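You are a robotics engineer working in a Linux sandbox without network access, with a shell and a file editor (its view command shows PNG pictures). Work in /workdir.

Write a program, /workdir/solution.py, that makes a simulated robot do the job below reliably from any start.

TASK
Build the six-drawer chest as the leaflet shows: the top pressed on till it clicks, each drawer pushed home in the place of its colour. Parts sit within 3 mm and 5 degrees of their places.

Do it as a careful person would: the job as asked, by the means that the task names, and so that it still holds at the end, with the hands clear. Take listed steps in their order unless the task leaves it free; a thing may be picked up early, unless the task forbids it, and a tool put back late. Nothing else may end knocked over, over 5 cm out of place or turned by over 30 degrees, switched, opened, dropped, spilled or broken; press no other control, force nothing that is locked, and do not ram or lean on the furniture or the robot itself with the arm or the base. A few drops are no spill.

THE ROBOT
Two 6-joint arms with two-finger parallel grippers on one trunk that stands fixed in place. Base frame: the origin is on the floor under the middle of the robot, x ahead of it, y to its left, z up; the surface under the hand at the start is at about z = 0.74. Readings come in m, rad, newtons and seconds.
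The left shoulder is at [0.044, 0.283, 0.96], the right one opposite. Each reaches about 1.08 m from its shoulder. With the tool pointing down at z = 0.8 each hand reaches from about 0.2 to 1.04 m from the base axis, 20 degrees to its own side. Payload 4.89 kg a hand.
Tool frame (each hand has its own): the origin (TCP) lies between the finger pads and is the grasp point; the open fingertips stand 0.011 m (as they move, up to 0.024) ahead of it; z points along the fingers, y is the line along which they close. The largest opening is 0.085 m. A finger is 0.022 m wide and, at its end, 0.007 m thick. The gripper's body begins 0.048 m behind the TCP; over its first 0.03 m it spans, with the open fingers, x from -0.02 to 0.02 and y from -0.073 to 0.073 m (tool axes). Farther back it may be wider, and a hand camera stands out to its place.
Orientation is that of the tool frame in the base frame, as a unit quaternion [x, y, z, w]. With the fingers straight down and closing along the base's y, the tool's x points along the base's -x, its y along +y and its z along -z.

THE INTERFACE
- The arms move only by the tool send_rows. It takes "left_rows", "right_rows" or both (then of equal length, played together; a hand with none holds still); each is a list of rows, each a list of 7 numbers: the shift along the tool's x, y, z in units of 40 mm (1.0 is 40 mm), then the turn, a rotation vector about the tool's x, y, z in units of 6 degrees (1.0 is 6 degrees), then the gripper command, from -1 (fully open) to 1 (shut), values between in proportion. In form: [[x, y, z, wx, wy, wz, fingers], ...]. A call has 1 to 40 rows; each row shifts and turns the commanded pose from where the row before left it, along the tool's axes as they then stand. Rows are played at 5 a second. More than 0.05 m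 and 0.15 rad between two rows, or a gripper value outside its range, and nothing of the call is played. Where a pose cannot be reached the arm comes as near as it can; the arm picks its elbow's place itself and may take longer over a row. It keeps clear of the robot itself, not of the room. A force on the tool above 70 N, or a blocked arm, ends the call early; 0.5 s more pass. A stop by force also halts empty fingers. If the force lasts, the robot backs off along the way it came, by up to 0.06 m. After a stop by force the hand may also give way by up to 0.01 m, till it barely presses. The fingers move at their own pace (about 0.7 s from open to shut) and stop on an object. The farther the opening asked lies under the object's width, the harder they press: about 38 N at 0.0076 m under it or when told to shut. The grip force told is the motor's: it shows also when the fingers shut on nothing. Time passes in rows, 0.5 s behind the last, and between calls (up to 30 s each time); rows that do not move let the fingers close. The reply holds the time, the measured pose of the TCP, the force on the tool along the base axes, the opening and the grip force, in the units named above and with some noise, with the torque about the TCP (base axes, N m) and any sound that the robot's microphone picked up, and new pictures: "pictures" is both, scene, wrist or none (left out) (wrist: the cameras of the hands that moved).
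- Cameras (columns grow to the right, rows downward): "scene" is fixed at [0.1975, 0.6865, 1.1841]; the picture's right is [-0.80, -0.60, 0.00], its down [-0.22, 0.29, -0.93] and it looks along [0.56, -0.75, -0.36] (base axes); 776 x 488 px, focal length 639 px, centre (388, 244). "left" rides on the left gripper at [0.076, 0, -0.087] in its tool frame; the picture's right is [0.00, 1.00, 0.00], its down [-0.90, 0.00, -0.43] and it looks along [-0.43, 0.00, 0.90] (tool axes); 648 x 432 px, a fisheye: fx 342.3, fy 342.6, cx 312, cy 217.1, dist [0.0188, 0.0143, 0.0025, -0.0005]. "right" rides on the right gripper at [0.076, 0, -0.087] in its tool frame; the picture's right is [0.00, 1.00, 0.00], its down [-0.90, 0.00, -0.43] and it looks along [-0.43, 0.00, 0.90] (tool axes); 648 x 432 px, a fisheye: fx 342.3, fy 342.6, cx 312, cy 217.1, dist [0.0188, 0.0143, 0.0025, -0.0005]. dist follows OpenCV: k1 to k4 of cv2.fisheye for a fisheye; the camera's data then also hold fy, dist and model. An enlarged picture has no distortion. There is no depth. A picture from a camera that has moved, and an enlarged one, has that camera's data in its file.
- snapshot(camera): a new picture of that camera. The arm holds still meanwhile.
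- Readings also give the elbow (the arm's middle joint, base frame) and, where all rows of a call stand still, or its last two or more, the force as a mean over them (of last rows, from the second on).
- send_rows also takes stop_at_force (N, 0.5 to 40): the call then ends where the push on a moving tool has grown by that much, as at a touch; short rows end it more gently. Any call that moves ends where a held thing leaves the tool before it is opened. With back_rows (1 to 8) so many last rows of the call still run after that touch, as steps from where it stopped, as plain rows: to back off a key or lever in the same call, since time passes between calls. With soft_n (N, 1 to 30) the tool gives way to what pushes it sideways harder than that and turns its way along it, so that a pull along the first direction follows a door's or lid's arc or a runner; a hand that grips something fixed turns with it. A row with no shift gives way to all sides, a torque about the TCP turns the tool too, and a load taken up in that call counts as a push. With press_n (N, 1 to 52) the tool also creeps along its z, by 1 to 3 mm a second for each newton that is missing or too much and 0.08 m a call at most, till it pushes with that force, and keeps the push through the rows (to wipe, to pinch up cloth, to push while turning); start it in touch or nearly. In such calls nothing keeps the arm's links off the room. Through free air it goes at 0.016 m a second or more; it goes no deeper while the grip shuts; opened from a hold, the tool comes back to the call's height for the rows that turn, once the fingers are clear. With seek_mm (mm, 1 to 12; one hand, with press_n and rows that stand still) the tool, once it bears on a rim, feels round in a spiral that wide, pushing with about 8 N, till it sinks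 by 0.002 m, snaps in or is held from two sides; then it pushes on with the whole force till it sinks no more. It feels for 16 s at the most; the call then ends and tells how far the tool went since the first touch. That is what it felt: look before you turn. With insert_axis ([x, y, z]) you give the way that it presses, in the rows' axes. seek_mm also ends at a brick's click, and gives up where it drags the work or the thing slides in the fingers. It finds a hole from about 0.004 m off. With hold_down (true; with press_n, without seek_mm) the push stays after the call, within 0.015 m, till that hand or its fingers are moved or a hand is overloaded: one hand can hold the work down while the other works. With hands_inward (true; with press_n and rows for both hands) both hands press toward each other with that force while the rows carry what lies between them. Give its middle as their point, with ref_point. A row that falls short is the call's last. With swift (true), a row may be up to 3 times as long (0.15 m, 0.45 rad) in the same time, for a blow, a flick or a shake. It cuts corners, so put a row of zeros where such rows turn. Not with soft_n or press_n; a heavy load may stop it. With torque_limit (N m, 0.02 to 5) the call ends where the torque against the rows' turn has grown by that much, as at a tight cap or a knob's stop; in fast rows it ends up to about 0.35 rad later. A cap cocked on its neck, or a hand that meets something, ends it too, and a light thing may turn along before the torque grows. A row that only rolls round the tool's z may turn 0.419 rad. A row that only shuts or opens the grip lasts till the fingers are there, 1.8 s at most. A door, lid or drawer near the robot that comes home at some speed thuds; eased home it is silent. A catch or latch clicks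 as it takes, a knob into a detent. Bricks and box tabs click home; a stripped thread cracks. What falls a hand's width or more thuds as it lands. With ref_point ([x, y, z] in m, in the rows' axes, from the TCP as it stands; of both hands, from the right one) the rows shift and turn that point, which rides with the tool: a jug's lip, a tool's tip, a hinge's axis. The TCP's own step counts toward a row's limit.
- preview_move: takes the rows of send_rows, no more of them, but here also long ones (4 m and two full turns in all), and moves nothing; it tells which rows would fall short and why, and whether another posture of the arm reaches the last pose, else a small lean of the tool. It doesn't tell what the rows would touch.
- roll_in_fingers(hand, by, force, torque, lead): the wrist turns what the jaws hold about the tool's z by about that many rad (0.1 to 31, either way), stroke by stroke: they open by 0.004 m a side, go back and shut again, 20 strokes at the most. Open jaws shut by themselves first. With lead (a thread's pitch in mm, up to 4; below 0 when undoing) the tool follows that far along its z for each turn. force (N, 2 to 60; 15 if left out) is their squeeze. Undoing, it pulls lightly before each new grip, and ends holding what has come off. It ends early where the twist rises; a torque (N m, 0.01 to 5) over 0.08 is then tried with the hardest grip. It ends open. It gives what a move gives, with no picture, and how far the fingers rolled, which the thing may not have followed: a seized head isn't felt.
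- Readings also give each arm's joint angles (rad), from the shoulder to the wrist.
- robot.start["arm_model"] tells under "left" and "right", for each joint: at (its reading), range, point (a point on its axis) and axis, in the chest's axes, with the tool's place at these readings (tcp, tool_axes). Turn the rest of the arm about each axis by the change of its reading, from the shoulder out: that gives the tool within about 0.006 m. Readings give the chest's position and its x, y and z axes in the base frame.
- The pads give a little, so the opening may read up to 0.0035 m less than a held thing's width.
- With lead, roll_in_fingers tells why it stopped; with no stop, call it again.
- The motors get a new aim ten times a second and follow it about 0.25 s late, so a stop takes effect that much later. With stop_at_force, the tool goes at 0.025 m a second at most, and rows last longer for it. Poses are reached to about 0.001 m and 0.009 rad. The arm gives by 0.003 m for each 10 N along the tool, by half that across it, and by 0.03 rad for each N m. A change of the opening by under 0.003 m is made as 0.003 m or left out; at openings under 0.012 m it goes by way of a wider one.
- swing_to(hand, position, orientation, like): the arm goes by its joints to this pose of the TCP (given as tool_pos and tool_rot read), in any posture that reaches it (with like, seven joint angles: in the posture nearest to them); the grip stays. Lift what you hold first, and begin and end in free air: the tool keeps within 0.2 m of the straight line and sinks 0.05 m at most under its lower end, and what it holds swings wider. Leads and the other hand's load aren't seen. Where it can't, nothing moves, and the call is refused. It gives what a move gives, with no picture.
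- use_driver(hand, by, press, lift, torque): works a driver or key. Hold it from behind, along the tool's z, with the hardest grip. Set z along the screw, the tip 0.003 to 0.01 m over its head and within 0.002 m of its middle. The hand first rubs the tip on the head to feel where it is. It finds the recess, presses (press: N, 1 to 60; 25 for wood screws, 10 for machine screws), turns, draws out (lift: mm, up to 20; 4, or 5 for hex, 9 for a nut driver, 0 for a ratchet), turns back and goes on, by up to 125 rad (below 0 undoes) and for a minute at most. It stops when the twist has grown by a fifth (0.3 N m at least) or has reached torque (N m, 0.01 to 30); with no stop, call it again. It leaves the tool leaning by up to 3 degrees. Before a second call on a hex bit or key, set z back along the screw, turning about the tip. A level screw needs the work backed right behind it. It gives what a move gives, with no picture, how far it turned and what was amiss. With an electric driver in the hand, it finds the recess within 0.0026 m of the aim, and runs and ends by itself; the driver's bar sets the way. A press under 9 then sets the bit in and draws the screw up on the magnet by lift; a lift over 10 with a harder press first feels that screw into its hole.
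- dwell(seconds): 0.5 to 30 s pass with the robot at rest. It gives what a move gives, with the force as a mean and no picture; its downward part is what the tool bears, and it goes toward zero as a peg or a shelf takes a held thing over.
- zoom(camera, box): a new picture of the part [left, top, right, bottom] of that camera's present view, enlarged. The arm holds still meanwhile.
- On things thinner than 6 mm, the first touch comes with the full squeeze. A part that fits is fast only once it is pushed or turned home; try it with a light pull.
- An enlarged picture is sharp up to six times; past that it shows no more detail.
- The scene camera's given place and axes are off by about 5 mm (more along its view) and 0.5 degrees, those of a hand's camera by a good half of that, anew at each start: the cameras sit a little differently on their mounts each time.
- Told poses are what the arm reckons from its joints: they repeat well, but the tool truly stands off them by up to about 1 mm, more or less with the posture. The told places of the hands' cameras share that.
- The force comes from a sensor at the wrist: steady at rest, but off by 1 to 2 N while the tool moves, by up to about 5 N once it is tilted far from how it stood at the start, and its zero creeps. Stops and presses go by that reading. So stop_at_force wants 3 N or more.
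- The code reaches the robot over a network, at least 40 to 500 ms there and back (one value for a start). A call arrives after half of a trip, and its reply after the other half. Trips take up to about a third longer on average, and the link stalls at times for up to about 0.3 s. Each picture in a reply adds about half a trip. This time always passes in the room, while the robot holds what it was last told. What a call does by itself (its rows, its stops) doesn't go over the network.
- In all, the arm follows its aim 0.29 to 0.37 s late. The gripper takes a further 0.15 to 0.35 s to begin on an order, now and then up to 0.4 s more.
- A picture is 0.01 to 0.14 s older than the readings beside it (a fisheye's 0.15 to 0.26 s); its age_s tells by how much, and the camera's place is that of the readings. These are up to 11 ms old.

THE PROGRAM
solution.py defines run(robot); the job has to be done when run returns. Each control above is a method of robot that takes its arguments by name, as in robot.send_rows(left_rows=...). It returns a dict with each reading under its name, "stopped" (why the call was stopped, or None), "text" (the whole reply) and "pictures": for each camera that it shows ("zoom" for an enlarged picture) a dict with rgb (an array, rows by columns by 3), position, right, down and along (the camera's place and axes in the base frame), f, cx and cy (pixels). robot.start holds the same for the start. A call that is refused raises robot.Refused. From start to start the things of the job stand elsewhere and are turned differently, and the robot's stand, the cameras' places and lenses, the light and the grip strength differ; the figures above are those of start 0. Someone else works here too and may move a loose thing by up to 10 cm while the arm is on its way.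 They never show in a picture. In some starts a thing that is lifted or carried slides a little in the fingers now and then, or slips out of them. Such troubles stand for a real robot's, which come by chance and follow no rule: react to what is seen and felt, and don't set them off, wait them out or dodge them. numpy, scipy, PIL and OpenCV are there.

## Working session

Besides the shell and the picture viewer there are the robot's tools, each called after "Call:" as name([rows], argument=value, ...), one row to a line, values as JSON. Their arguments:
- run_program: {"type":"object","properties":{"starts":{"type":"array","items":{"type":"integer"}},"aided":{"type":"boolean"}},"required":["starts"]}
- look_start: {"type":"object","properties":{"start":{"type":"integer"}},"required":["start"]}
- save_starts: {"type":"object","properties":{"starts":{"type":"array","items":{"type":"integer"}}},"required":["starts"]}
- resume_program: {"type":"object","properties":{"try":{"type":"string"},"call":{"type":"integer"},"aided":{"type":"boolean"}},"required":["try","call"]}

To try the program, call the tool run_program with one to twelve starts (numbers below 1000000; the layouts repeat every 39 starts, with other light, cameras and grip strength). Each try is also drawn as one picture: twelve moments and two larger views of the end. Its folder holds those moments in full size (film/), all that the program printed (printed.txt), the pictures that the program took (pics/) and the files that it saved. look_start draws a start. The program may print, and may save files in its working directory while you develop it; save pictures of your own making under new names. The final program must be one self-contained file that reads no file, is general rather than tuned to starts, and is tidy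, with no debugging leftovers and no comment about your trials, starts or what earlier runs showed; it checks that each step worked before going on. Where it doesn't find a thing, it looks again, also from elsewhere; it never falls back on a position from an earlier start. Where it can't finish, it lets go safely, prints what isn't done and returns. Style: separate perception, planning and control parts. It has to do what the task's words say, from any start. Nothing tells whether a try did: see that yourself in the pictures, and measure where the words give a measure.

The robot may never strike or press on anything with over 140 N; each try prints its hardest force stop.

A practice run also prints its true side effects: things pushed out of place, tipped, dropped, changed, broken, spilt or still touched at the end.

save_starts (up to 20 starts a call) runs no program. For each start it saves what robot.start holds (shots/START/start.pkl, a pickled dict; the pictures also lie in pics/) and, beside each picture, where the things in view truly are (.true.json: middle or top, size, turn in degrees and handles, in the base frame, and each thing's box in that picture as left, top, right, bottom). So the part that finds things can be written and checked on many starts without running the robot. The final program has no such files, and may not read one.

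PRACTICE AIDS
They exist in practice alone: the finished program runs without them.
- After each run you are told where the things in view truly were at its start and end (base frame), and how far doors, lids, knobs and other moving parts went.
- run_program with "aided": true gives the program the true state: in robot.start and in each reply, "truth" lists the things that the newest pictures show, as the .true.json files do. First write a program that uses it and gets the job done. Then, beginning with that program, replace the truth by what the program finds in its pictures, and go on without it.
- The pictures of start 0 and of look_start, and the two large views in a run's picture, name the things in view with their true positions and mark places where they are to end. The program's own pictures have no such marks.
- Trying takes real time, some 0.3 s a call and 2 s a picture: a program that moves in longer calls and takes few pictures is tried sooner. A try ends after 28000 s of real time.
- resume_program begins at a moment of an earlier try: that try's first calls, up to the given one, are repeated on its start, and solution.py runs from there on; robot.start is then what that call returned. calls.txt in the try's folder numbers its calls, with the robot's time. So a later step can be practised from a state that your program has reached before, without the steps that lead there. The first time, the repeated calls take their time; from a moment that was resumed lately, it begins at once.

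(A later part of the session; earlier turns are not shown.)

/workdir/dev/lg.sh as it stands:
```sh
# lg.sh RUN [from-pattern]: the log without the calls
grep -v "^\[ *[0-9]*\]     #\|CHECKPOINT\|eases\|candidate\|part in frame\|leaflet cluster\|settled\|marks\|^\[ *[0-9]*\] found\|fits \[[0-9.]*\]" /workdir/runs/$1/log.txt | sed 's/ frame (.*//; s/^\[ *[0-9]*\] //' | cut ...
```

```bash
cd /workdir; for s in 41 42 56 57 58; do echo "== $s"; ls runs/024_start$s | head -8 | tr '\n' ' '; echo; tail -5 runs/024_start$s/printed.txt | cut -c1-300; tail -4 runs/024_start$s/log.txt | cut -c1-200; tail -2 runs/024_start$s/calls.txt; done; free -m; nproc
```

```text
== 41
calls.txt d001_there_upright.jpg d002_gauge_upright.jpg d003_gauge_upright.jpg d004_gauge_upright.jpg d005_seat_upright.jpg d006_there_upright.jpg d007_gauge_upright.jpg 
the lower left shelf: the shelf is not seen in its place
[1555]   fallen? shelf (665.34 360.52 765.37 | -0.13 -0.01 -0.04) 0.95 False
[1555]   fallen? shelf (778.51 188.46 767.06 | 179.85 0.09 -179.97) 0.74 False
[1556]   fallen? shelf (664.25 274.81 767.90 | 179.99 -0.06 0.03) 0.74 False
[1557]   fallen? shelf (665.12 361.04 766.98 | 179.84 -0.79 -0.24) 0.71 False
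328 788.3 s zoom
329 791.2 s send_rows
== 42
calls.txt d001_there_upright.jpg d002_gauge_upright.jpg d003_gauge_upright.jpg d004_gauge_upright.jpg d005_seat_upright.jpg d006_there_upright.jpg d007_gauge_upright.jpg 
the lower left shelf: the shelf is not seen in its place
the lower left shelf: the shelf is not seen in its place
[2790]   candidate shelf (953.35 -165.03 765.84 | -0.00 0.00 -7.65) 0.17
[2790]     resting fits [0.28]
[2790]   candidate shelf (849.08 -472.14 766.48 | -0.00 -0.00 0.29) 0.28
[2790] found []
447 1190.1 s send_rows
448 1220.2 s zoom
== 56
calls.txt d001_fallen_red_drawer.jpg d002_there_upright.jpg d003_gauge_upright.jpg d004_gauge_upright.jpg d005_gauge_upright.jpg d006_seat_upright.jpg d007_there_upright.jpg 
the lower left shelf: the shelf is not seen in its place
the lower left shelf: the shelf is not seen in its place
[1158]   seat shelf 0.99 (-31.21 0.22 -1.75 | -0.78 -0.62 -0.53) frame (815.74 -120.27 755.26 | -0.00 0.00 -0.09)
[1158]     front 9 2
[1158] TROUBLE the shelf is not seen in its place
[1162] CHECKPOINT call 272 t=598.5 stood down
282 613.0 s send_rows
283 613.1 s zoom
== 57
calls.txt film film.png log.txt pics printed.txt solution.py 
[  94]   leaflet cluster [325. 330.] 12714 [[1, 2], [2, 0], [0, 1]] 0.59
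[  98]   leaflet cluster [336. 360.] 1984 [[1, 2], [2, 0], [0, 1]] 0.52
[ 100]   leaflet cluster [311. 342.] 15319 [[1, 2], [2, 0], [0, 1]] 0.61
[ 100] leaflet [['yellow', 'blue'], ['blue', 'red'], ['red', 'yellow']] [1008. -336.  778.]
40 71.3 s send_rows
41 71.4 s zoom
== 58
calls.txt film film.png log.txt pics printed.txt solution.py 
[  96]   leaflet cluster [277. 412.] 1545 [[1, 2], [2, 0], [0, 1]] 0.28
[  96]   leaflet cluster [226. 574.] 573 [[1, 2], [1, 2], [0, 0]] 0.11
[  98]   leaflet cluster [310. 337.] 13363 [[1, 2], [2, 0], [0, 1]] 0.53
[  98] leaflet [['yellow', 'blue'], ['blue', 'red'], ['red', 'yellow']] [1026. -333.  776.]
40 72.4 s send_rows
41 72.6 s zoom
               total        used        free      shared  buff/cache   available
Mem:            3984         325        3637          13         252        3659
Swap:              0           0           0
2
```

```bash
cd /workdir && for s in 41 42 50 54 56; do echo "== $s"; grep -B1 -A1 "seat shelf" runs/024_start$s/log.txt | grep "seat\|front" | sed 's/ frame (.*//' | cut -c1-110 | head -12; done; echo; sh dev/lg.sh 024_start43 | tail -22;  sh dev/lg.sh 024_start48 | grep -A8 "STEP the back" | head -20
```

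```text
== 41
[1039]   seat shelf 0.99 (-30.24 -0.38 -0.96 | 0.37 -0.68 0.13)
[1039]     front 9 0
[1044]   seat shelf 0.99 (-29.97 -0.25 -2.10 | 0.28 -1.19 0.14)
[1044]     front 9 0
[1049]   seat shelf 0.99 (-30.02 -0.02 -1.30 | 0.03 -1.02 -0.04)
[1049]     front 9 0
[1054]   seat shelf 0.98 (-30.70 -0.40 -0.19 | 0.51 -0.42 0.30)
[1054]     front 9 0
== 42
[ 979]   seat shelf 0.99 (-29.35 -0.37 -1.30 | 0.36 -0.62 0.28)
[ 979]     front 9 0
[ 984]   seat shelf 0.99 (-29.21 -0.08 -2.06 | -0.01 -1.50 0.04)
[ 984]     front 9 0
[ 989]   seat shelf 0.99 (-29.20 0.20 -1.34 | -0.57 -0.77 -0.24)
[ 989]     front 9 0
[ 995]   seat shelf 0.99 (-29.92 -0.24 -0.34 | 0.51 -0.36 0.36)
[ 995]     front 9 1
[1625]   seat shelf 0.68 (-0.42 0.19 0.20 | 0.08 -0.11 -0.42)
[1631]   seat shelf 0.8 (-5.44 0.07 -1.06 | -0.10 -0.45 -0.08)
[1631]     front 9 9
[1661]   seat shelf 0.74 (-50.45 -0.97 0.20 | 0.23 -0.05 0.21)
== 50
[1034]   seat shelf 0.62 (-7.90 0.12 0.05 | 0.27 0.04 -0.01)
[1040]   seat shelf 0.62 (-8.77 0.29 0.09 | 0.24 -0.20 -0.27)
[1047]   seat shelf 0.59 (-66.87 -0.80 0.27 | 0.42 -0.14 0.81)
[1054]   seat shelf 0.35 (-8.16 0.66 0.46 | -0.12 0.02 -0.37)
[1398]   seat shelf 0.77 (-77.46 1.13 0.54 | -0.50 0.50 -0.90)
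[1398]     front 0 0
[1407]   seat shelf 0.68 (-2.75 -0.16 -0.27 | 0.15 -0.31 0.19)
[1415]   seat shelf 0.71 (-77.33 -0.25 0.44 | 0.33 0.41 0.27)
[1415]     front 0 0
[1424]   seat shelf 0.43 (-4.16 -0.06 0.31 | 0.16 0.09 0.08)
[2815]   seat shelf 0.77 (-24.48 0.41 1.88 | -0.54 1.46 -0.18)
[2815]     front 9 9
== 54
[1021]   seat shelf 0.97 (-29.95 0.29 -0.66 | 0.36 -0.61 -0.04)
[1021]     front 9 0
[1027]   seat shelf 1.0 (-29.83 0.41 -1.91 | 0.19 -1.28 -0.02)
[1027]     front 9 0
[1032]   seat shelf 0.99 (-29.75 0.76 -1.24 | -0.64 -0.66 -0.55)
[1032]     front 9 0
[1039]   seat shelf 0.99 (-30.52 0.33 0.09 | 0.33 -0.33 0.08)
[1039]     front 9 0
[1168]   seat shelf 0.98 (-29.55 0.13 -0.66 | 0.30 -0.62 -0.15)
[1168]     front 9 0
[1172]   seat shelf 0.99 (-29.30 0.25 -2.09 | 0.22 -0.83 -0.15)
[1172]     front 9 0
== 56
[ 978]   seat shelf 0.99 (-30.12 0.32 -2.20 | 0.69 -0.85 0.50)
[ 978]     front 9 0
[ 983]   seat shelf 0.99 (-29.48 0.52 -2.33 | 0.14 -1.02 0.16)
[ 983]     front 9 0
[ 987]   seat shelf 1.0 (-29.85 0.93 -2.46 | -0.56 -0.87 -0.55)
[ 987]     front 9 0
[ 992]   seat shelf 0.98 (-30.12 0.35 -1.78 | 0.62 -0.43 0.23)
[ 992]     front 9 0
[1145]   seat shelf 1.0 (-30.83 0.31 -2.62 | -0.70 -0.93 -0.56)
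[1145]     front 9 0
[1149]   seat shelf 0.99 (-30.47 -0.12 -1.01 | -0.13 -0.89 -0.04)
[1149]     front 9 0

  chain [('left', '(-45.00 0.00 120.00 | 180.00 45.00 180.00)', 3), ('right', '(33.00 0.00 120.00 | 180.00 50.00 -0.00)', 3)]
  still there back sheet 1.0 (-1.13 -0.47 0.52 | -0.10 0.03 0.05)
  gauge back sheet 0.93 moved (-0.00 -0.05 -0.00 | 0.01 0.00 0.05)
  hold out [('left', '(-45.40 0.11 120.43 | -179.98 44.98 179.97)', 3), ('right', '(33.00 0.00 120.00 | 180.00 50.00 -0.00)', 3)] (706.97 -2.78 851.01
  gauge back sheet 0.84 moved (-0.05 0.69 0.05 | 0.11 0.05 0.19)
  hold out [('left', '(-45.45 -0.20 120.34 | -179.83 45.03 179.89)', 3), ('right', '(33.00 0.00 120.00 | 180.00 50.00 -0.00)', 3)] (707.30 -2.73 850.7
  gauge back sheet 0.96 moved (0.74 1.58 -0.42 | 0.56 -0.26 -0.26)
  gauge back sheet 0.91 moved (-0.30 -0.33 0.37 | -0.18 0.19 0.12)
  threaded True [[-75.27, -0.13, -19.71], [75.73, -0.16, -19.69]] [-2.01  0.38 -0.1 ]
  down 9 False (-0.12 -0.17 9.06 | -0.05 -0.08 -0.05) [-1.9   1.19 -0.49]
  seat back sheet 0.98 (-0.04 -0.41 2.23 | 0.35 0.03 0.02)
TROUBLE the right arm has no free way to [922. -20. 930.]
  seat back sheet 0.97 (-0.02 -0.46 2.28 | 0.36 0.03 0.01)
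TROUBLE the right arm has no free way to [922. -20. 930.]
  seat back sheet 0.97 (-0.05 -0.44 2.28 | 0.36 0.04 0.02)
TROUBLE the right arm has no free way to [922. -20. 930.]
  seat back sheet 0.98 (-0.11 -0.49 2.35 | 0.34 0.07 0.05)
TROUBLE the right arm has no free way to [923. -20. 930.]
  seat back sheet 0.97 (0.06 -0.46 2.34 | 0.36 0.02 0.01)
TROUBLE the right arm has no free way to [923. -20. 930.]
  seat back sheet 0.97 (-0.06 -0.45 2.31 | 0.37 0.04 0.03)
TROUBLE the right arm has no free way to [923. -20. 931.]
STEP the back sheet grey
  chain [('left', '(-45.00 0.00 120.00 | 180.00 45.00 180.00)', 3), ('right', '(33.00 0.00 120.00 | 180.00 50.00 -0.00)', 3)]
  still there back sheet 0.86 (-0.09 -0.53 0.17 | -0.11 0.04 0.03)
  gauge back sheet 0.58 moved (0.01 1.19 0.01 | 0.04 -0.01 1.30)
TROUBLE the back sheet is not seen in the fingers
  gauge back sheet 0.52 moved (-0.01 1.40 0.01 | 0.03 -0.01 1.43)
    resting fits [0.93, 0.77, 0.77]
    resting fits [0.92, 0.69, 0.69]
    resting fits [0.97, 0.73, 0.73]
```

```bash
cd /workdir && for d in runs/024_*; do echo "$d $(tail -1 $d/log.txt | cut -c1-7) $(stat -c %y $d/log.txt | cut -c12-19) $(grep -m1 '\] frame' $d/log.txt | cut -c1-140)"; grep -m1 mounts $d/log.txt; done; for d in runs/015_*; do echo "$d $(tail -1 $d/log.txt | cut -c1-7) $(grep -m1 '\] frame' $d/log.txt | cut -c1-140)"; done
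```

```text
runs/024_start40 [3338]  18:20:52 [  78] frame (865.89 -121.02 752.50 | -0.00 0.00 0.00) [np.float64(0.67), np.float64(0.9), np.float64(0.92), np.float64(0.9), np.float64(0.7
[  78] mounts ['(0.94 4.27 -0.88 | -0.01 -0.13 0.20)', '(-1.01 -2.15 -6.87 | -0.16 0.10 -0.12)']
runs/024_start41 [1557]  17:51:58 [  87] frame (866.36 -19.57 753.74 | 0.00 0.00 0.01) [np.float64(0.74), np.float64(0.89), np.float64(0.92), np.float64(0.88), np.float64(0.7
[  87] mounts ['(3.60 0.21 -0.91 | 0.17 -0.28 0.12)', '(-0.12 -0.43 1.28 | 0.11 0.02 0.24)']
runs/024_start42 [2790]  18:11:44 [  68] frame (866.97 -19.94 754.01 | 0.00 -0.00 -0.02) [np.float64(0.76), np.float64(0.87), np.float64(0.93), np.float64(0.89), np.float64(0
[  68] mounts ['(-0.21 -1.32 0.10 | 0.04 0.36 -0.03)', '(-0.69 1.87 1.67 | -0.32 -0.05 0.47)']
runs/024_start43 [ 868]  17:39:44 [  78] frame (866.98 -20.46 753.30 | -0.00 -0.00 0.06) [np.float64(0.76), np.float64(0.9), np.float64(0.92), np.float64(0.91), np.float64(0.
[  78] mounts ['(0.58 2.08 2.71 | 0.20 -0.37 -0.25)', '(0.44 1.44 2.39 | 0.34 0.11 -0.07)']
runs/024_start48 [1405]  17:49:18 [  73] frame (866.87 -20.33 752.25 | -0.00 -0.00 0.09) [np.float64(0.75), np.float64(0.89), np.float64(0.92), np.float64(0.91), np.float64(0
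[  73] mounts ['(-4.95 1.65 4.19 | -0.02 0.20 -0.05)', '(-1.98 -1.53 5.47 | 0.01 0.12 0.26)']
runs/024_start49 [3193]  18:19:53 [  84] frame (865.93 -70.45 753.12 | -0.00 0.00 0.05) [np.float64(0.62), np.float64(0.84), np.float64(0.89), np.float64(0.83), np.float64(0.
[  84] mounts ['(-1.21 0.53 -1.72 | 0.05 0.23 0.11)', '(-1.45 -2.16 -6.88 | 0.20 -0.09 -0.18)']
runs/024_start50 [6863]  19:20:25 [  80] frame (816.81 -119.41 753.78 | 0.00 0.00 -0.00) [np.float64(0.69), np.float64(0.84), np.float64(0.88), np.float64(0.83), np.float64(0
[  80] mounts ['(1.68 2.97 -0.84 | -0.24 0.19 0.18)', '(-0.65 0.88 -2.49 | 0.22 -0.18 0.06)']
runs/024_start53 [3035]  18:16:35 [  84] frame (816.17 -70.32 753.45 | -0.00 -0.00 -0.10) [np.float64(0.68), np.float64(0.87), np.float64(0.92), np.float64(0.83), np.float64(
[  84] mounts ['(-1.20 -0.73 2.51 | -0.03 -0.05 -0.21)', '(2.39 -1.79 -0.35 | 0.26 -0.18 -0.17)']
runs/024_start54 [3440]  18:22:36 [  77] frame (866.64 -20.20 753.21 | -0.00 0.00 -0.01) [np.float64(0.72), np.float64(0.88), np.float64(0.92), np.float64(0.88), np.float64(0
[  77] mounts ['(-0.74 -1.30 -5.93 | 0.10 -0.10 -0.13)', '(0.33 -1.19 -5.67 | 0.24 -0.11 0.26)']
runs/024_start56 [1162]  17:46:04 [  82] frame (815.84 -120.25 754.27 | -0.00 0.00 -0.03) [np.float64(0.72), np.float64(0.88), np.float64(0.89), np.float64(0.8), np.float64(0
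[  82] mounts ['(0.23 2.65 -0.13 | 0.05 -0.10 -0.09)', '(-0.47 1.51 3.01 | 0.10 0.27 -0.18)']
runs/024_start57 [ 100]  17:28:26 [  82] frame (815.95 -118.93 753.28 | 0.00 -0.00 -0.05) [np.float64(0.64), np.float64(0.81), np.float64(0.86), np.float64(0.83), np.float64(
[  82] mounts ['(-0.31 0.68 -4.29 | 0.02 -0.22 0.04)', '(0.84 -0.59 2.50 | -0.02 -0.02 0.45)']
runs/024_start58 [  98]  17:28:13 [  74] frame (816.98 -69.85 752.21 | -0.00 -0.00 -0.06) [np.float64(0.68), np.float64(0.86), np.float64(0.92), np.float64(0.9), np.float64(0
[  74] mounts ['(0.32 3.77 1.90 | 0.65 0.40 0.15)', '(-1.71 -1.51 -2.61 | -0.17 -0.09 0.06)']
runs/015_start1 [1393]  [  78] frame (866.07 -119.65 752.85 | 0.00 -0.00 0.12) [np.float64(0.72), np.float64(0.81), np.float64(0.93), np.float64(0.84), np.float64(0
runs/015_start10 [1644]  [  82] frame (866.61 -70.03 752.33 | -0.00 -0.00 0.04) [np.float64(0.71), np.float64(0.8), np.float64(0.93), np.float64(0.82), np.float64(0.
runs/015_start11 [1809]  [  78] frame (816.34 -119.70 753.39 | -0.00 0.00 -0.01) [np.float64(0.72), np.float64(0.84), np.float64(0.86), np.float64(0.8), np.float64(0
runs/015_start12 [1601]  [  86] frame (866.21 -120.08 752.64 | 0.00 0.00 -0.09) [np.float64(0.66), np.float64(0.75), np.float64(0.9), np.float64(0.79), np.float64(0.
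runs/015_start13 [1556]  [  71] frame (817.02 -19.93 752.79 | -0.00 -0.00 -0.09) [np.float64(0.7), np.float64(0.8), np.float64(0.92), np.float64(0.83), np.float64(0.
runs/015_start3 [1600]  [  88] frame (866.96 -19.98 753.24 | 0.00 -0.00 0.02) [np.float64(0.68), np.float64(0.83), np.float64(0.92), np.float64(0.84), np.float64(0.
runs/015_start4 [1675]  [  67] frame (866.10 -20.55 752.93 | -0.00 0.00 -0.01) [np.float64(0.69), np.float64(0.79), np.float64(0.92), np.float64(0.81), np.float64(0
runs/015_start5 [1711]  [  69] frame (866.68 -19.76 753.53 | -0.00 -0.00 -0.04) [np.float64(0.68), np.float64(0.82), np.float64(0.92), np.float64(0.83), np.float64(
runs/015_start6 [1550]  [  64] frame (816.49 -20.47 752.27 | -0.00 -0.00 0.04) [np.float64(0.67), np.float64(0.79), np.float64(0.9), np.float64(0.76), np.float64(0.
runs/015_start7 [1635]  [  74] frame (866.38 -69.82 752.81 | 0.00 0.00 -0.07) [np.float64(0.72), np.float64(0.77), np.float64(0.92), np.float64(0.85), np.float64(0.
runs/015_start8 [1781]  [  69] frame (866.73 -19.83 752.74 | -0.00 0.00 0.15) [np.float64(0.75), np.float64(0.89), np.float64(0.93), np.float64(0.87), np.float64(0.
runs/015_start9 [1584]  [  77] frame (866.02 -20.12 752.72 | -0.00 0.00 -0.04) [np.float64(0.73), np.float64(0.81), np.float64(0.91), np.float64(0.82), np.float64(0
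```

```bash
cd /workdir && ls runs/024_start43 | grep "seat_back" | head -2; ls runs/024_start48 | grep "gauge_back" | head -2; ls runs/024_start41 | grep "seat_shelf" | head -4; grep "seat back" runs/0{15,24}_*/log.txt | awk '{print $1, $(NF-16), $(NF-15),$(NF-14),$(NF-13),$(NF-12), $(NF-4)}' | uniq -w 20; python3 - <<'EOF'
import cv2,glob,numpy as np
f=[sorted(glob.glob('/workdir/runs/024_start43/*seat_back*'))[0],sorted(glob.glob('/workdir/runs/024_start48/*gauge_back*'))[0],sorted(glob.glob('/workdir/runs/024_start41/*seat_shelf*'))[0]]
cv2.imwrite('/tmp/m.png',np.hstack([cv2.imread(x) for x in f]))
EOF
```

```text
d021_seat_back_sheet.jpg
d022_seat_back_sheet.jpg
d019_gauge_back_sheet.jpg
d020_gauge_back_sheet.jpg
d031_seat_shelf.jpg
d032_seat_shelf.jpg
d033_seat_shelf.jpg
d034_seat_shelf.jpg
runs/015_start1/log.txt:[ sheet 0.99 (0.02 0.34 0.27 752.68
runs/015_start10/log.txt:[ sheet 1.0 (0.13 0.12 -0.39 752.51
runs/015_start11/log.txt:[ sheet 1.0 (-0.20 0.06 -0.56 753.17
runs/015_start12/log.txt:[ sheet 0.99 (-0.19 -0.07 0.39 752.65
runs/015_start13/log.txt:[ sheet 0.99 (-0.04 -0.08 2.33 752.84
runs/015_start3/log.txt:[ sheet 0.99 (-0.44 -0.15 0.67 752.71
runs/015_start4/log.txt:[ sheet 0.99 (-0.13 0.22 0.62 752.89
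runs/015_start5/log.txt:[ sheet 1.0 (-0.70 0.26 0.92 753.33
runs/015_start6/log.txt:[ sheet 0.98 (-0.11 0.34 0.77 752.10
runs/015_start7/log.txt:[ sheet 1.0 (-0.23 0.19 -0.29 752.66
runs/015_start8/log.txt:[ sheet 1.0 (0.26 0.24 0.45 752.54
runs/015_start9/log.txt:[ sheet 0.97 (-0.01 0.38 2.24 752.61
runs/024_start40/log.txt:[ sheet 1.0 (0.19 0.29 0.61 752.45
runs/024_start41/log.txt:[ sheet 0.99 (0.07 -0.02 0.07 753.58
runs/024_start42/log.txt:[ sheet 1.0 (0.26 -0.39 0.87 753.95
runs/024_start43/log.txt:[ sheet 0.98 (-0.04 -0.41 2.23 753.26
runs/024_start49/log.txt:[ sheet 1.0 (0.32 -0.35 0.92 753.12
runs/024_start50/log.txt:[ sheet 1.0 (0.45 0.03 0.27 753.85
runs/024_start53/log.txt:[ sheet 1.0 (0.34 -0.35 0.93 753.43
runs/024_start54/log.txt:[ sheet 1.0 (0.35 -0.02 0.67 753.30
runs/024_start56/log.txt:[ sheet 1.0 (0.49 0.05 -0.34 754.28
```

View /tmp/m.png

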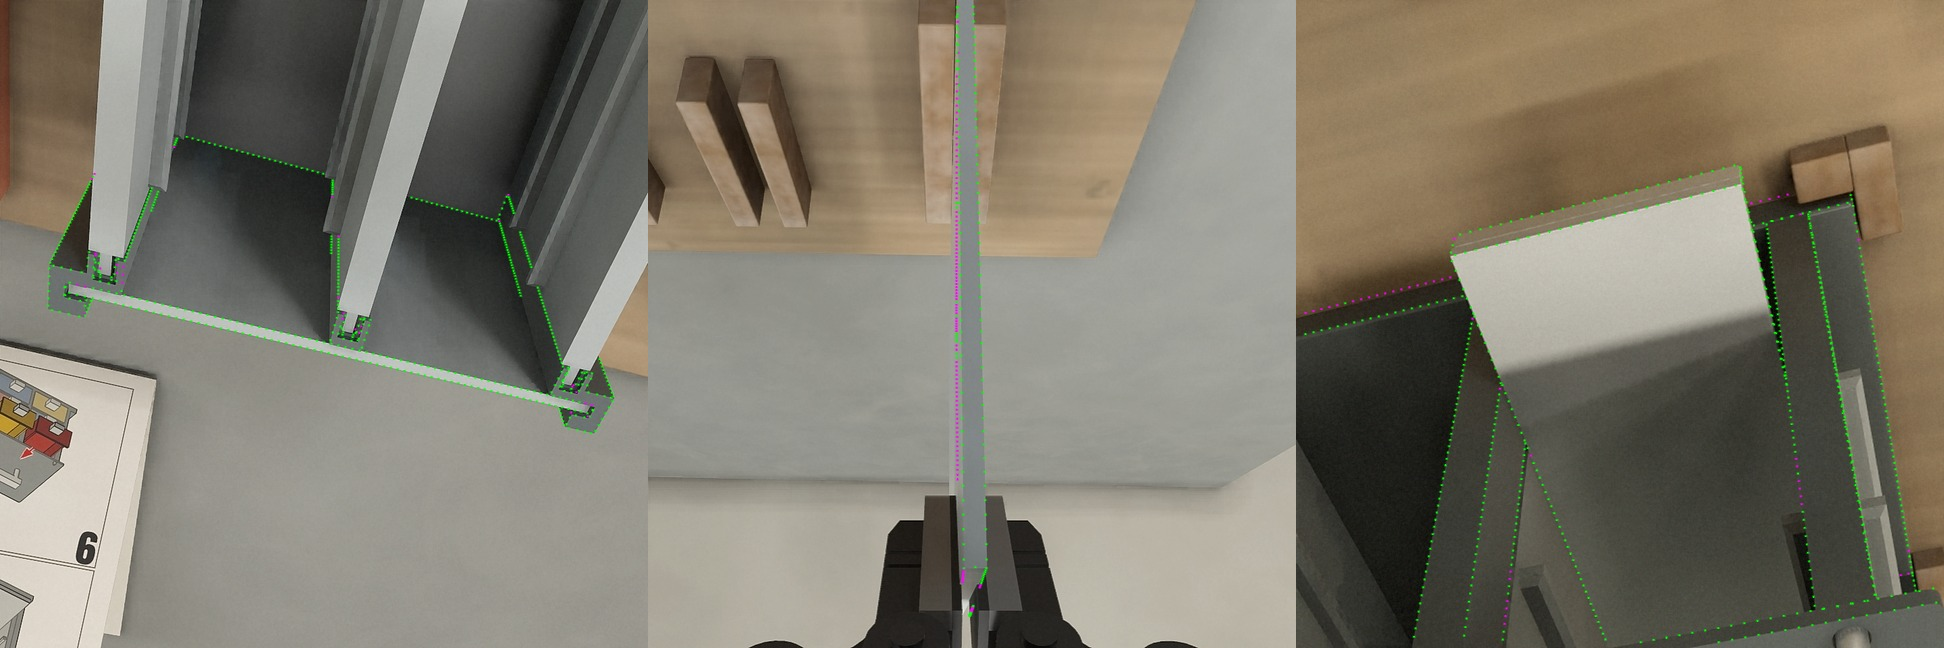

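```bash
cd /workdir && sh dev/lg.sh 024_start50 | grep -v "resting fits\|fallen?\|way up" | sed -n '/STEP the lower left/,/Not seen/p' | head -70; grep -n "left the tool" runs/024_start50/log.txt | cut -c1-250; ls runs/024_start50 | grep shelf | head -40 | tr '\n' ' '
```

```text
STEP the lower left shelf grey
  still there shelf 1.0 (-0.17 0.01 0.35 | 0.00 -0.00 0.03)
  gauge shelf 0.99 moved (0.71 0.51 0.32 | 0.20 -0.03 -0.90)
  gauge shelf 0.93 moved (0.36 0.24 0.14 | -0.16 -0.08 -0.03)
    fits [0.53, 0.62, 0.6, 0.6, 0.46, 0.5, 0.52, 0.5, 0.54, 0.54]
  seat shelf 0.62 (-7.90 0.12 0.05 | 0.27 0.04 -0.01)
    fits [0.35, 0.52, 0.62, 0.62, 0.6, 0.4, 0.38, 0.37, 0.37, 0.35]
  seat shelf 0.62 (-8.77 0.29 0.09 | 0.24 -0.20 -0.27)
    fits [0.58, 0.49, 0.59, 0.58, 0.55, 0.45, 0.48, 0.47, 0.56, 0.59]
  seat shelf 0.59 (-66.87 -0.80 0.27 | 0.42 -0.14 0.81)
    fits [0.09, 0.18, 0.35, 0.28, 0.18, 0.14, 0.16, 0.09, 0.09, 0.11]
  seat shelf 0.35 (-8.16 0.66 0.46 | -0.12 0.02 -0.37)
TROUBLE the shelf is not seen in its place
fallen shelf 0.99 (-200.50 294.90 11.43 | -0.13 -0.01 -0.17) 6
  still there shelf 1.0 (-0.33 0.32 0.43 | 0.00 -0.00 -0.07)
  gauge shelf 1.0 moved (1.17 0.39 0.27 | -0.18 -0.05 -0.54)
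  gauge shelf 0.99 moved (-0.57 0.28 2.50 | -0.03 6.21 0.29)
  slid False (-27.61 0.57 5.69 | -0.02 -0.19 0.13) [-0.57  0.08  2.17]
    fits [0.51, 0.66, 0.69, 0.68, 0.54, 0.52, 0.5, 0.5, 0.51, 0.77]
  seat shelf 0.77 (-77.46 1.13 0.54 | -0.50 0.50 -0.90)
    front 0 0
    fits [0.45, 0.68, 0.65, 0.65, 0.44, 0.43, 0.4, 0.36, 0.36, 0.49]
  seat shelf 0.68 (-2.75 -0.16 -0.27 | 0.15 -0.31 0.19)
    fits [0.53, 0.66, 0.62, 0.64, 0.51, 0.54, 0.52, 0.56, 0.56, 0.71]
  seat shelf 0.71 (-77.33 -0.25 0.44 | 0.33 0.41 0.27)
    front 0 0
    fits [0.15, 0.43, 0.38, 0.4, 0.19, 0.11, 0.2, 0.11, 0.08, 0.11]
  seat shelf 0.43 (-4.16 -0.06 0.31 | 0.16 0.09 0.08)
TROUBLE the shelf is not seen in its place
fallen shelf 0.94 (-144.98 33.62 4.32 | 0.04 -24.04 -0.13) 6
fallen shelf 0.77 (-146.11 33.64 7.86 | -179.91 -24.03 -0.11) 6
  chain [('left', '(1.00 0.00 -25.12 | 0.00 0.00 -90.00)', np.float64(2.0)), ('right', '(5.00 0.00 14.50 | 180.00 35.00 180.00)', 55.2)]
    fits [0.4, 0.32, 0.41, 0.25, 0.31, 0.42]
  gauge shelf 0.42 moved (-0.27 9.11 0.44 | 0.19 0.09 0.11)
  hold out [('left', '(1.00 -0.56 -25.47 | -0.00 0.02 -90.00)', np.float64(2.0)), ('right', '(5.00 0.00 14.50 | 180.00 35.00 180.00)', 55.2)] (661.52 
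    fits [0.17, 0.26, 0.21, 0.16, 0.23, 0.23]
  gauge shelf 0.26 moved (0.30 -10.49 -19.42 | 20.12 0.32 0.15)
TROUBLE the shelf is not seen where the fingers should have it
  hold out [('left', '(1.00 -0.56 -25.47 | -0.00 0.02 -90.00)', np.float64(2.0)), ('right', '(5.00 0.00 14.50 | 180.00 35.00 180.00)', 55.2)] (661.52 
    fits [0.21, 0.24, 0.28, 0.16, 0.18, 0.21]
  gauge shelf 0.28 moved (-0.18 -10.86 -19.60 | 20.15 0.38 -0.13)
fallen shelf 0.53 (165.97 -388.40 -4.12 | 0.13 -60.94 -12.51) 3
fallen shelf 0.53 (165.77 -388.41 -3.99 | 0.28 -60.91 -12.53) 3
  still there shelf 1.0 (-0.43 -0.29 0.37 | 0.00 -0.00 0.01)
  gauge shelf 0.99 moved (1.32 0.47 0.15 | 0.03 -0.13 -0.83)
  gauge shelf 0.94 moved (-0.29 0.26 0.21 | -0.15 -0.00 0.04)
  slid True (-80.38 0.57 7.53 | -0.14 -0.24 -0.09) [1.4 0.  0.2]
  gauge shelf 0.98 moved (0.05 0.22 0.16 | -0.01 0.06 0.08)
  slid True (-49.85 1.26 6.38 | 0.21 0.05 0.01) [ 1.1 -1.   0.4]
  gauge shelf 0.96 moved (-0.04 0.08 -0.22 | 0.06 -0.20 -0.04)
  slid False (-28.57 0.99 6.73 | -0.14 -0.12 0.09) [ 0.7  -0.69 -0.77]
    fits [0.77, 0.75, 0.71, 0.77, 0.77, 0.58, 0.58, 0.55, 0.39, 0.4]
  seat shelf 0.77 (-24.48 0.41 1.88 | -0.54 1.46 -0.18)
    front 9 9
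  pushed True [-0.7 -0.3  1.4] [ 0.1 -0.1  0.8]
    fits [0.65, 0.65, 0.56, 0.55, 0.43, 0.41, 0.5, 0.64, 0.69, 0.44]
  seat shelf 0.69 (-48.76 0.18 0.15 | -0.44 -0.32 -0.62)
    fits [0.71, 0.71, 0.65, 0.58, 0.42, 0.45, 0.43, 0.4, 0.35, 0.35]
  seat shelf 0.71 (3.84 1.21 0.60 | 0.01 0.22 -0.79)
    front 9 9
STEP the lower right shelf grey
  still there shelf 1.0 (-0.05 -0.56 0.06 | 0.00 -0.00 0.04)
  gauge shelf 0.99 moved (0.89 0.51 -0.30 | -0.11 -0.07 -0.54)
  gauge shelf 0.98 moved (0.20 0.27 0.41 | -0.07 -0.10 0.00)
  slid False (-28.54 1.14 5.96 | 0.11 -0.03 -0.04) [ 1.22 -0.75 -0.49]
  seat shelf 1.0 (-29.89 0.73 -0.94 | 0.36 -0.70 0.35)
    front 9 0
  seat shelf 1.0 (-29.48 0.82 -2.31 | 0.15 -1.04 0.43)
    front 9 9
  pushed False [ 0.4 -0.1  0.5] [ 0.46 -0.05  0.17]
60:[ 347]     #49 t=116 right [851.7  40.3 920.4] err [0. 0. 0.] [0. 0. 0.] F [0.7 1.4 0.2] T [-0.17, 0.04, -0.13] gap 0.0 | stopped in row 7 (right hand): the held thing left the tool; the commanded pose is now the measured one
233:[1024]     #232 t=505 left [702.  -87.6 822.5] err [0. 0. 0.] [0. 0. 0.] F [-0.1 -0.7  0.3] T [0.05, 0.06, 0.12] gap 4.4 | stopped in row 21 (left hand): the held thing left the tool; the commanded pose is now the measured one
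d029_there_shelf.jpg d030_gauge_shelf.jpg d031_gauge_shelf.jpg d032_seat_shelf.jpg d033_seat_shelf.jpg d034_seat_shelf.jpg d035_seat_shelf.jpg d036_fallen_shelf.jpg d037_there_shelf.jpg d038_gauge_shelf.jpg d039_gauge_shelf.jpg d040_seat_shelf.jpg d041_seat_shelf.jpg d042_seat_shelf.jpg d043_seat_shelf.jpg d044_fallen_shelf.jpg d045_fallen_shelf.jpg d046_gauge_shelf.jpg d047_gauge_shelf.jpg d048_gauge_shelf.jpg d049_fallen_shelf.jpg d050_fallen_shelf.jpg d051_there_shelf.jpg d052_gauge_shelf.jpg d053_gauge_shelf.jpg d054_gauge_shelf.jpg d055_gauge_shelf.jpg d056_seat_shelf.jpg d057_seat_shelf.jpg d058_seat_shelf.jpg d059_there_shelf.jpg d060_gauge_shelf.jpg d061_gauge_shelf.jpg d062_seat_shelf.jpg d063_seat_shelf.jpg d064_seat_shelf.jpg d065_seat_shelf.jpg d066_fallen_shelf.jpg d067_fallen_shelf.jpg d068_fallen_shelf.jpg 
```

```bash
cd /workdir && python3 - <<'EOF'
import cv2,glob,numpy as np
g=lambda n: cv2.imread(glob.glob(f'/workdir/runs/024_start50/d{n:03d}_*')[0])
r=lambda i: cv2.resize(i,(i.shape[1]*3//4,i.shape[0]*3//4),interpolation=cv2.INTER_AREA)
a=np.hstack([r(g(n)) for n in (32,34,39,40)]); b=r(g(44))[:,:a.shape[1]]; c=r(g(45))[:,:a.shape[1]]
cv2.imwrite('/tmp/m.png',np.vstack([a,b,c]))
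EOF
sed -n '/seat shelf 0.35/,/still there shelf/p' runs/024_start50/log.txt | grep -v "resting fits" | grep "shelf\|found" | cut -c1-200 | awk 'NR<=70' | grep -v "candidate.* 0\.[0-5][0-9]*$" | head -50
```

```text
[1054]   seat shelf 0.35 (-8.16 0.66 0.46 | -0.12 0.02 -0.37) frame (817.28 -119.62 753.35 | 0.00 0.00 0.04)
[1054] TROUBLE the shelf is not seen in its place
[1092] found [('yellow drawer', '(-209.00 -238.67 0.87 | -0.00 -0.00 -6.46)'), ('red drawer', '(88.99 -133.37 0.57 | 0.00 0.00 -169.76)'), ('yellow drawer', '(-15.17 -241.59 0.64 | -0.00 -0.00 -0.19)'
[1094]   candidate shelf (616.48 261.30 764.79 | 0.00 -0.00 0.00) 0.9
[1094]   marks shelf [1. 0.]
[1094]   candidate shelf (616.79 88.87 763.95 | 0.00 -0.00 0.08) 0.99
[1094]   marks shelf [1. 0.]
[1094]   candidate shelf (616.73 175.26 763.96 | -0.00 -0.00 0.02) 0.98
[1094]   marks shelf [1. 0.]
[1095] found [('shelf', '(-199.48 381.32 11.20 | -0.00 -0.00 -0.15)'), ('shelf', '(-199.62 208.88 10.36 | -0.00 -0.00 -0.07)'), ('shelf', '(-199.45 295.27 10.36 | -0.00 -0.00 -0.12)')]
[1108] found []
[1144] found []
[1148] found []
[1151]   fallen? shelf (730.50 89.38 770.04 | 178.62 1.62 -179.76) 0.76 False
[1151]   fallen? shelf (730.77 175.77 762.24 | -179.56 -0.76 -179.95) 0.81 True
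[1151]   fallen? shelf (676.70 145.43 909.79 | -179.89 -0.11 179.95) 0.59 True
[1152]   fallen? shelf (730.38 261.09 765.88 | 2.61 1.16 179.73) 0.81 False
[1152]   fallen? shelf (616.01 261.33 768.45 | 179.24 -0.53 -0.20) 0.82 False
[1152]   fallen? shelf (693.94 -86.51 759.08 | 179.72 -27.60 0.34) 0.79 False
[1202]   marks shelf [0.25 0.19]
[1202] fallen shelf 0.99 (-200.50 294.90 11.43 | -0.13 -0.01 -0.17) 6
[1214]   still there shelf 1.0 (-0.33 0.32 0.43 | 0.00 -0.00 -0.07)
```

View /tmp/m.png

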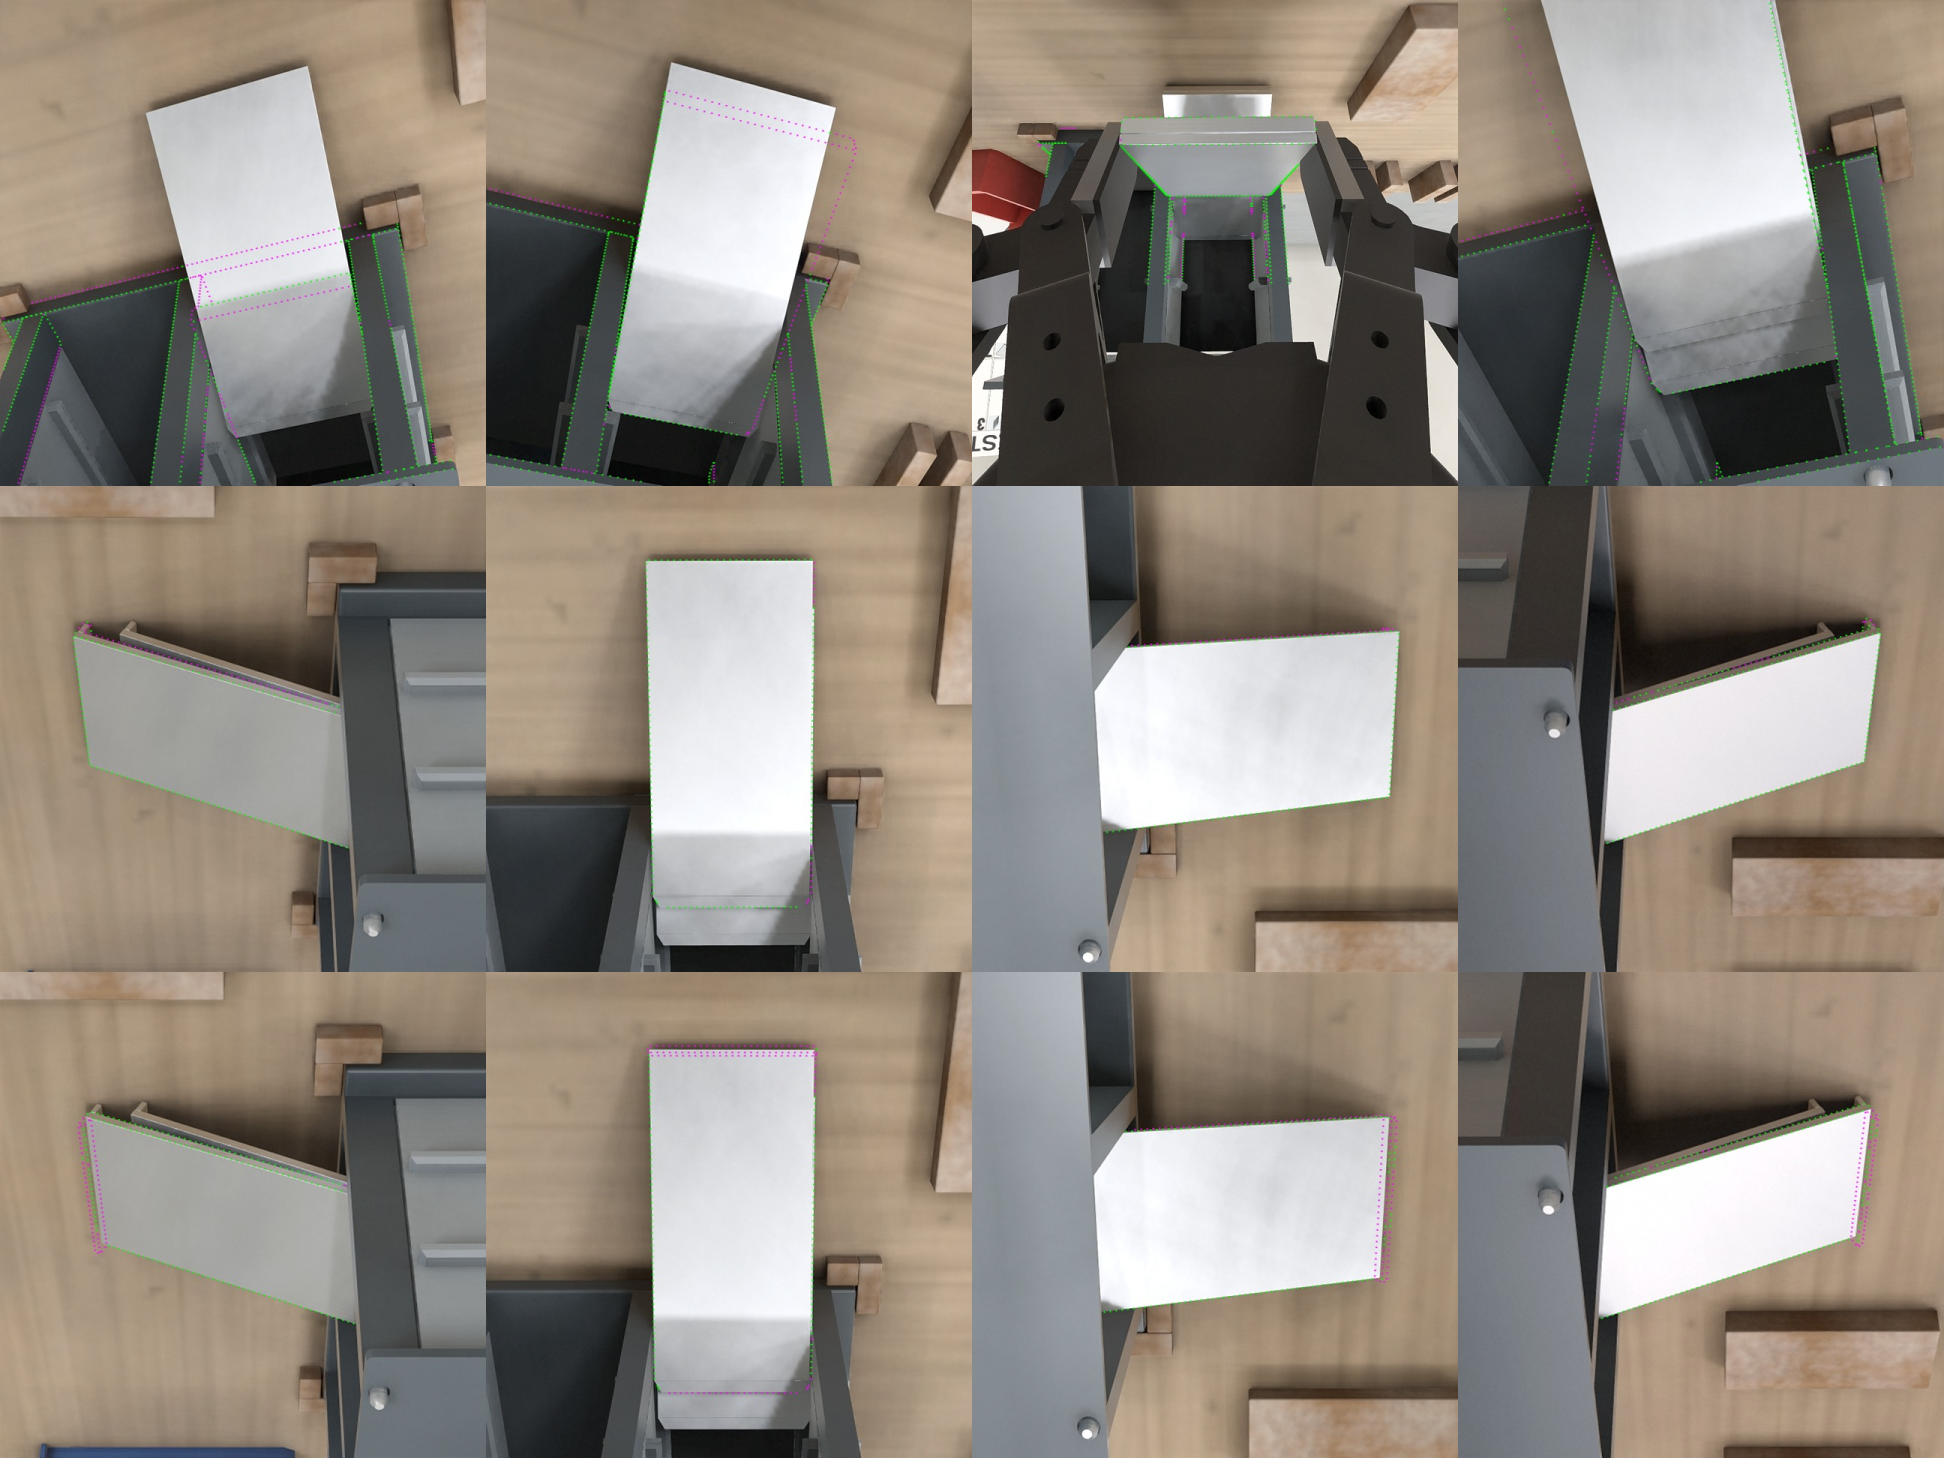

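```bash
cd /workdir && grep -h "TROUBLE\|CHECKPOINT\|STEP\|] frame\|leaflet \[" runs/024_start53/log.txt | cut -c1-80 | awk 'NR<8 || NR>40'; cat dev/t_search.py | head -50; sed -n '/TROUBLE/,/surveyed again/p' runs/024_start53/log.txt | cut -c1-130 | head -90
```

```text
[  84] frame (816.17 -70.32 753.45 | -0.00 -0.00 -0.10) [np.float64(0.68), np.fl
[ 106] leaflet [['yellow', 'blue'], ['blue', 'red'], ['red', 'yellow']] [1034. -
[ 303] CHECKPOINT call 41 t=None surveyed
[ 303] STEP the right upright grey
[ 349] CHECKPOINT call 49 t=None fetched
[ 425] CHECKPOINT call 65 t=None placed
[ 425] STEP the middle upright grey
[2160] CHECKPOINT call 396 t=None fetched
[2265] CHECKPOINT call 415 t=None placed
[2265] STEP the top left drawer red
[2372] CHECKPOINT call 440 t=None fetched
[2713] CHECKPOINT call 458 t=None placed
[2713] STEP the top right drawer yellow
[2762] TROUBLE the yellow drawer slipped out of the right hand
[2766] CHECKPOINT call 466 t=1193.6 stood down
[2803] CHECKPOINT call 477 t=None surveyed again
[2916] CHECKPOINT call 501 t=None fetched
[2999] CHECKPOINT call 520 t=None placed
[2999] STEP the bottom left drawer yellow
[3005] CHECKPOINT call 522 t=None placed
[3005] STEP the bottom right drawer blue
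[3011] CHECKPOINT call 524 t=None placed
[3011] STEP the middle left drawer blue
[3017] CHECKPOINT call 526 t=None placed
[3017] STEP the middle right drawer red
[3022] CHECKPOINT call 528 t=None placed
[3022] STEP the top left drawer red
[3028] CHECKPOINT call 530 t=None placed
[3028] STEP the top right drawer yellow
[3035] CHECKPOINT call 532 t=None placed
exec(open('/workdir/dev/fake.py').read())
quiet=lambda *a:None
for run,sl in (('008_start1',slice(-5,None)),('008_start11',slice(-10,-5)),('008_start19',slice(-5,None))):
    if len(sys.argv)>1 and sys.argv[1]!=run: continue
    Z=zooms(run); L,R=FakeCam(),FakeCam(); t=time.time()
    v=loadv(Z[0],R); debug_print=quiet
    f=find(FRAME,[v],level_poses(FRAME,[v],np.array([820,-80,752]),(160,200),spread(20,5)),1,arm_error=(3,.3))[0]
    vs=[loadv(z,R) for z in Z[1:5]]+[loadv(z,L) for z in Z[5:9]]
    refine(vs,[f],{f:((6,6,6,FIXED,FIXED,2),(0,0,0))},(4,4,*COARSE_TO_FINE,0.12),arm_error=(0.3,0.03),mount_error=(6,0.4))
    print(run,describe(f.pose),describe(L.mount_error),describe(R.mount_error),round(time.time()-t))
    S=Z[sl]; vs=[loadv(z,R) for z in S[:3]]+[loadv(z,L) for z in S[3:]]
    print([v.told[:3,3].round() for v in vs])
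    class C: scene=Scene()
    C.scene.frame=f; C.scene.parts=[]
    debug_print=lambda *a: print(*a[1:],round(time.time()-t)) if 'cand' in a[0] else None
    print(Survey(C).search(vs),time.time()-t)
    tr=true_scene(int(run.split('start')[1]))
    for p in C.scene.parts:
        c=[q for q in tr.parts if q.name==p.name]
        if c:
            q=min(c,key=lambda q:np.linalg.norm(q.centre-p.centre)); print('  err',p.name,(p.centre-q.centre).round(1),round(wrap(heading(p.pose)-heading(q.pose)),1))
    tile([overlay(v,C.scene.parts,[f]) for v in vs],3,out=f'/tmp/{run}.png',size=520)
[2762] TROUBLE the yellow drawer slipped out of the right hand
[2766] CHECKPOINT call 466 t=1193.6 stood down
[2803]     resting fits [0.87, 0.74, 0.73]
[2803]   candidate drawer (696.57 -357.04 754.14 | -0.00 0.00 179.93) 0.87
[2803] found [('yellow drawer', '(-119.73 -286.91 1.20 | -0.00 -0.00 179.93)')]
[2803] CHECKPOINT call 477 t=None surveyed again
```

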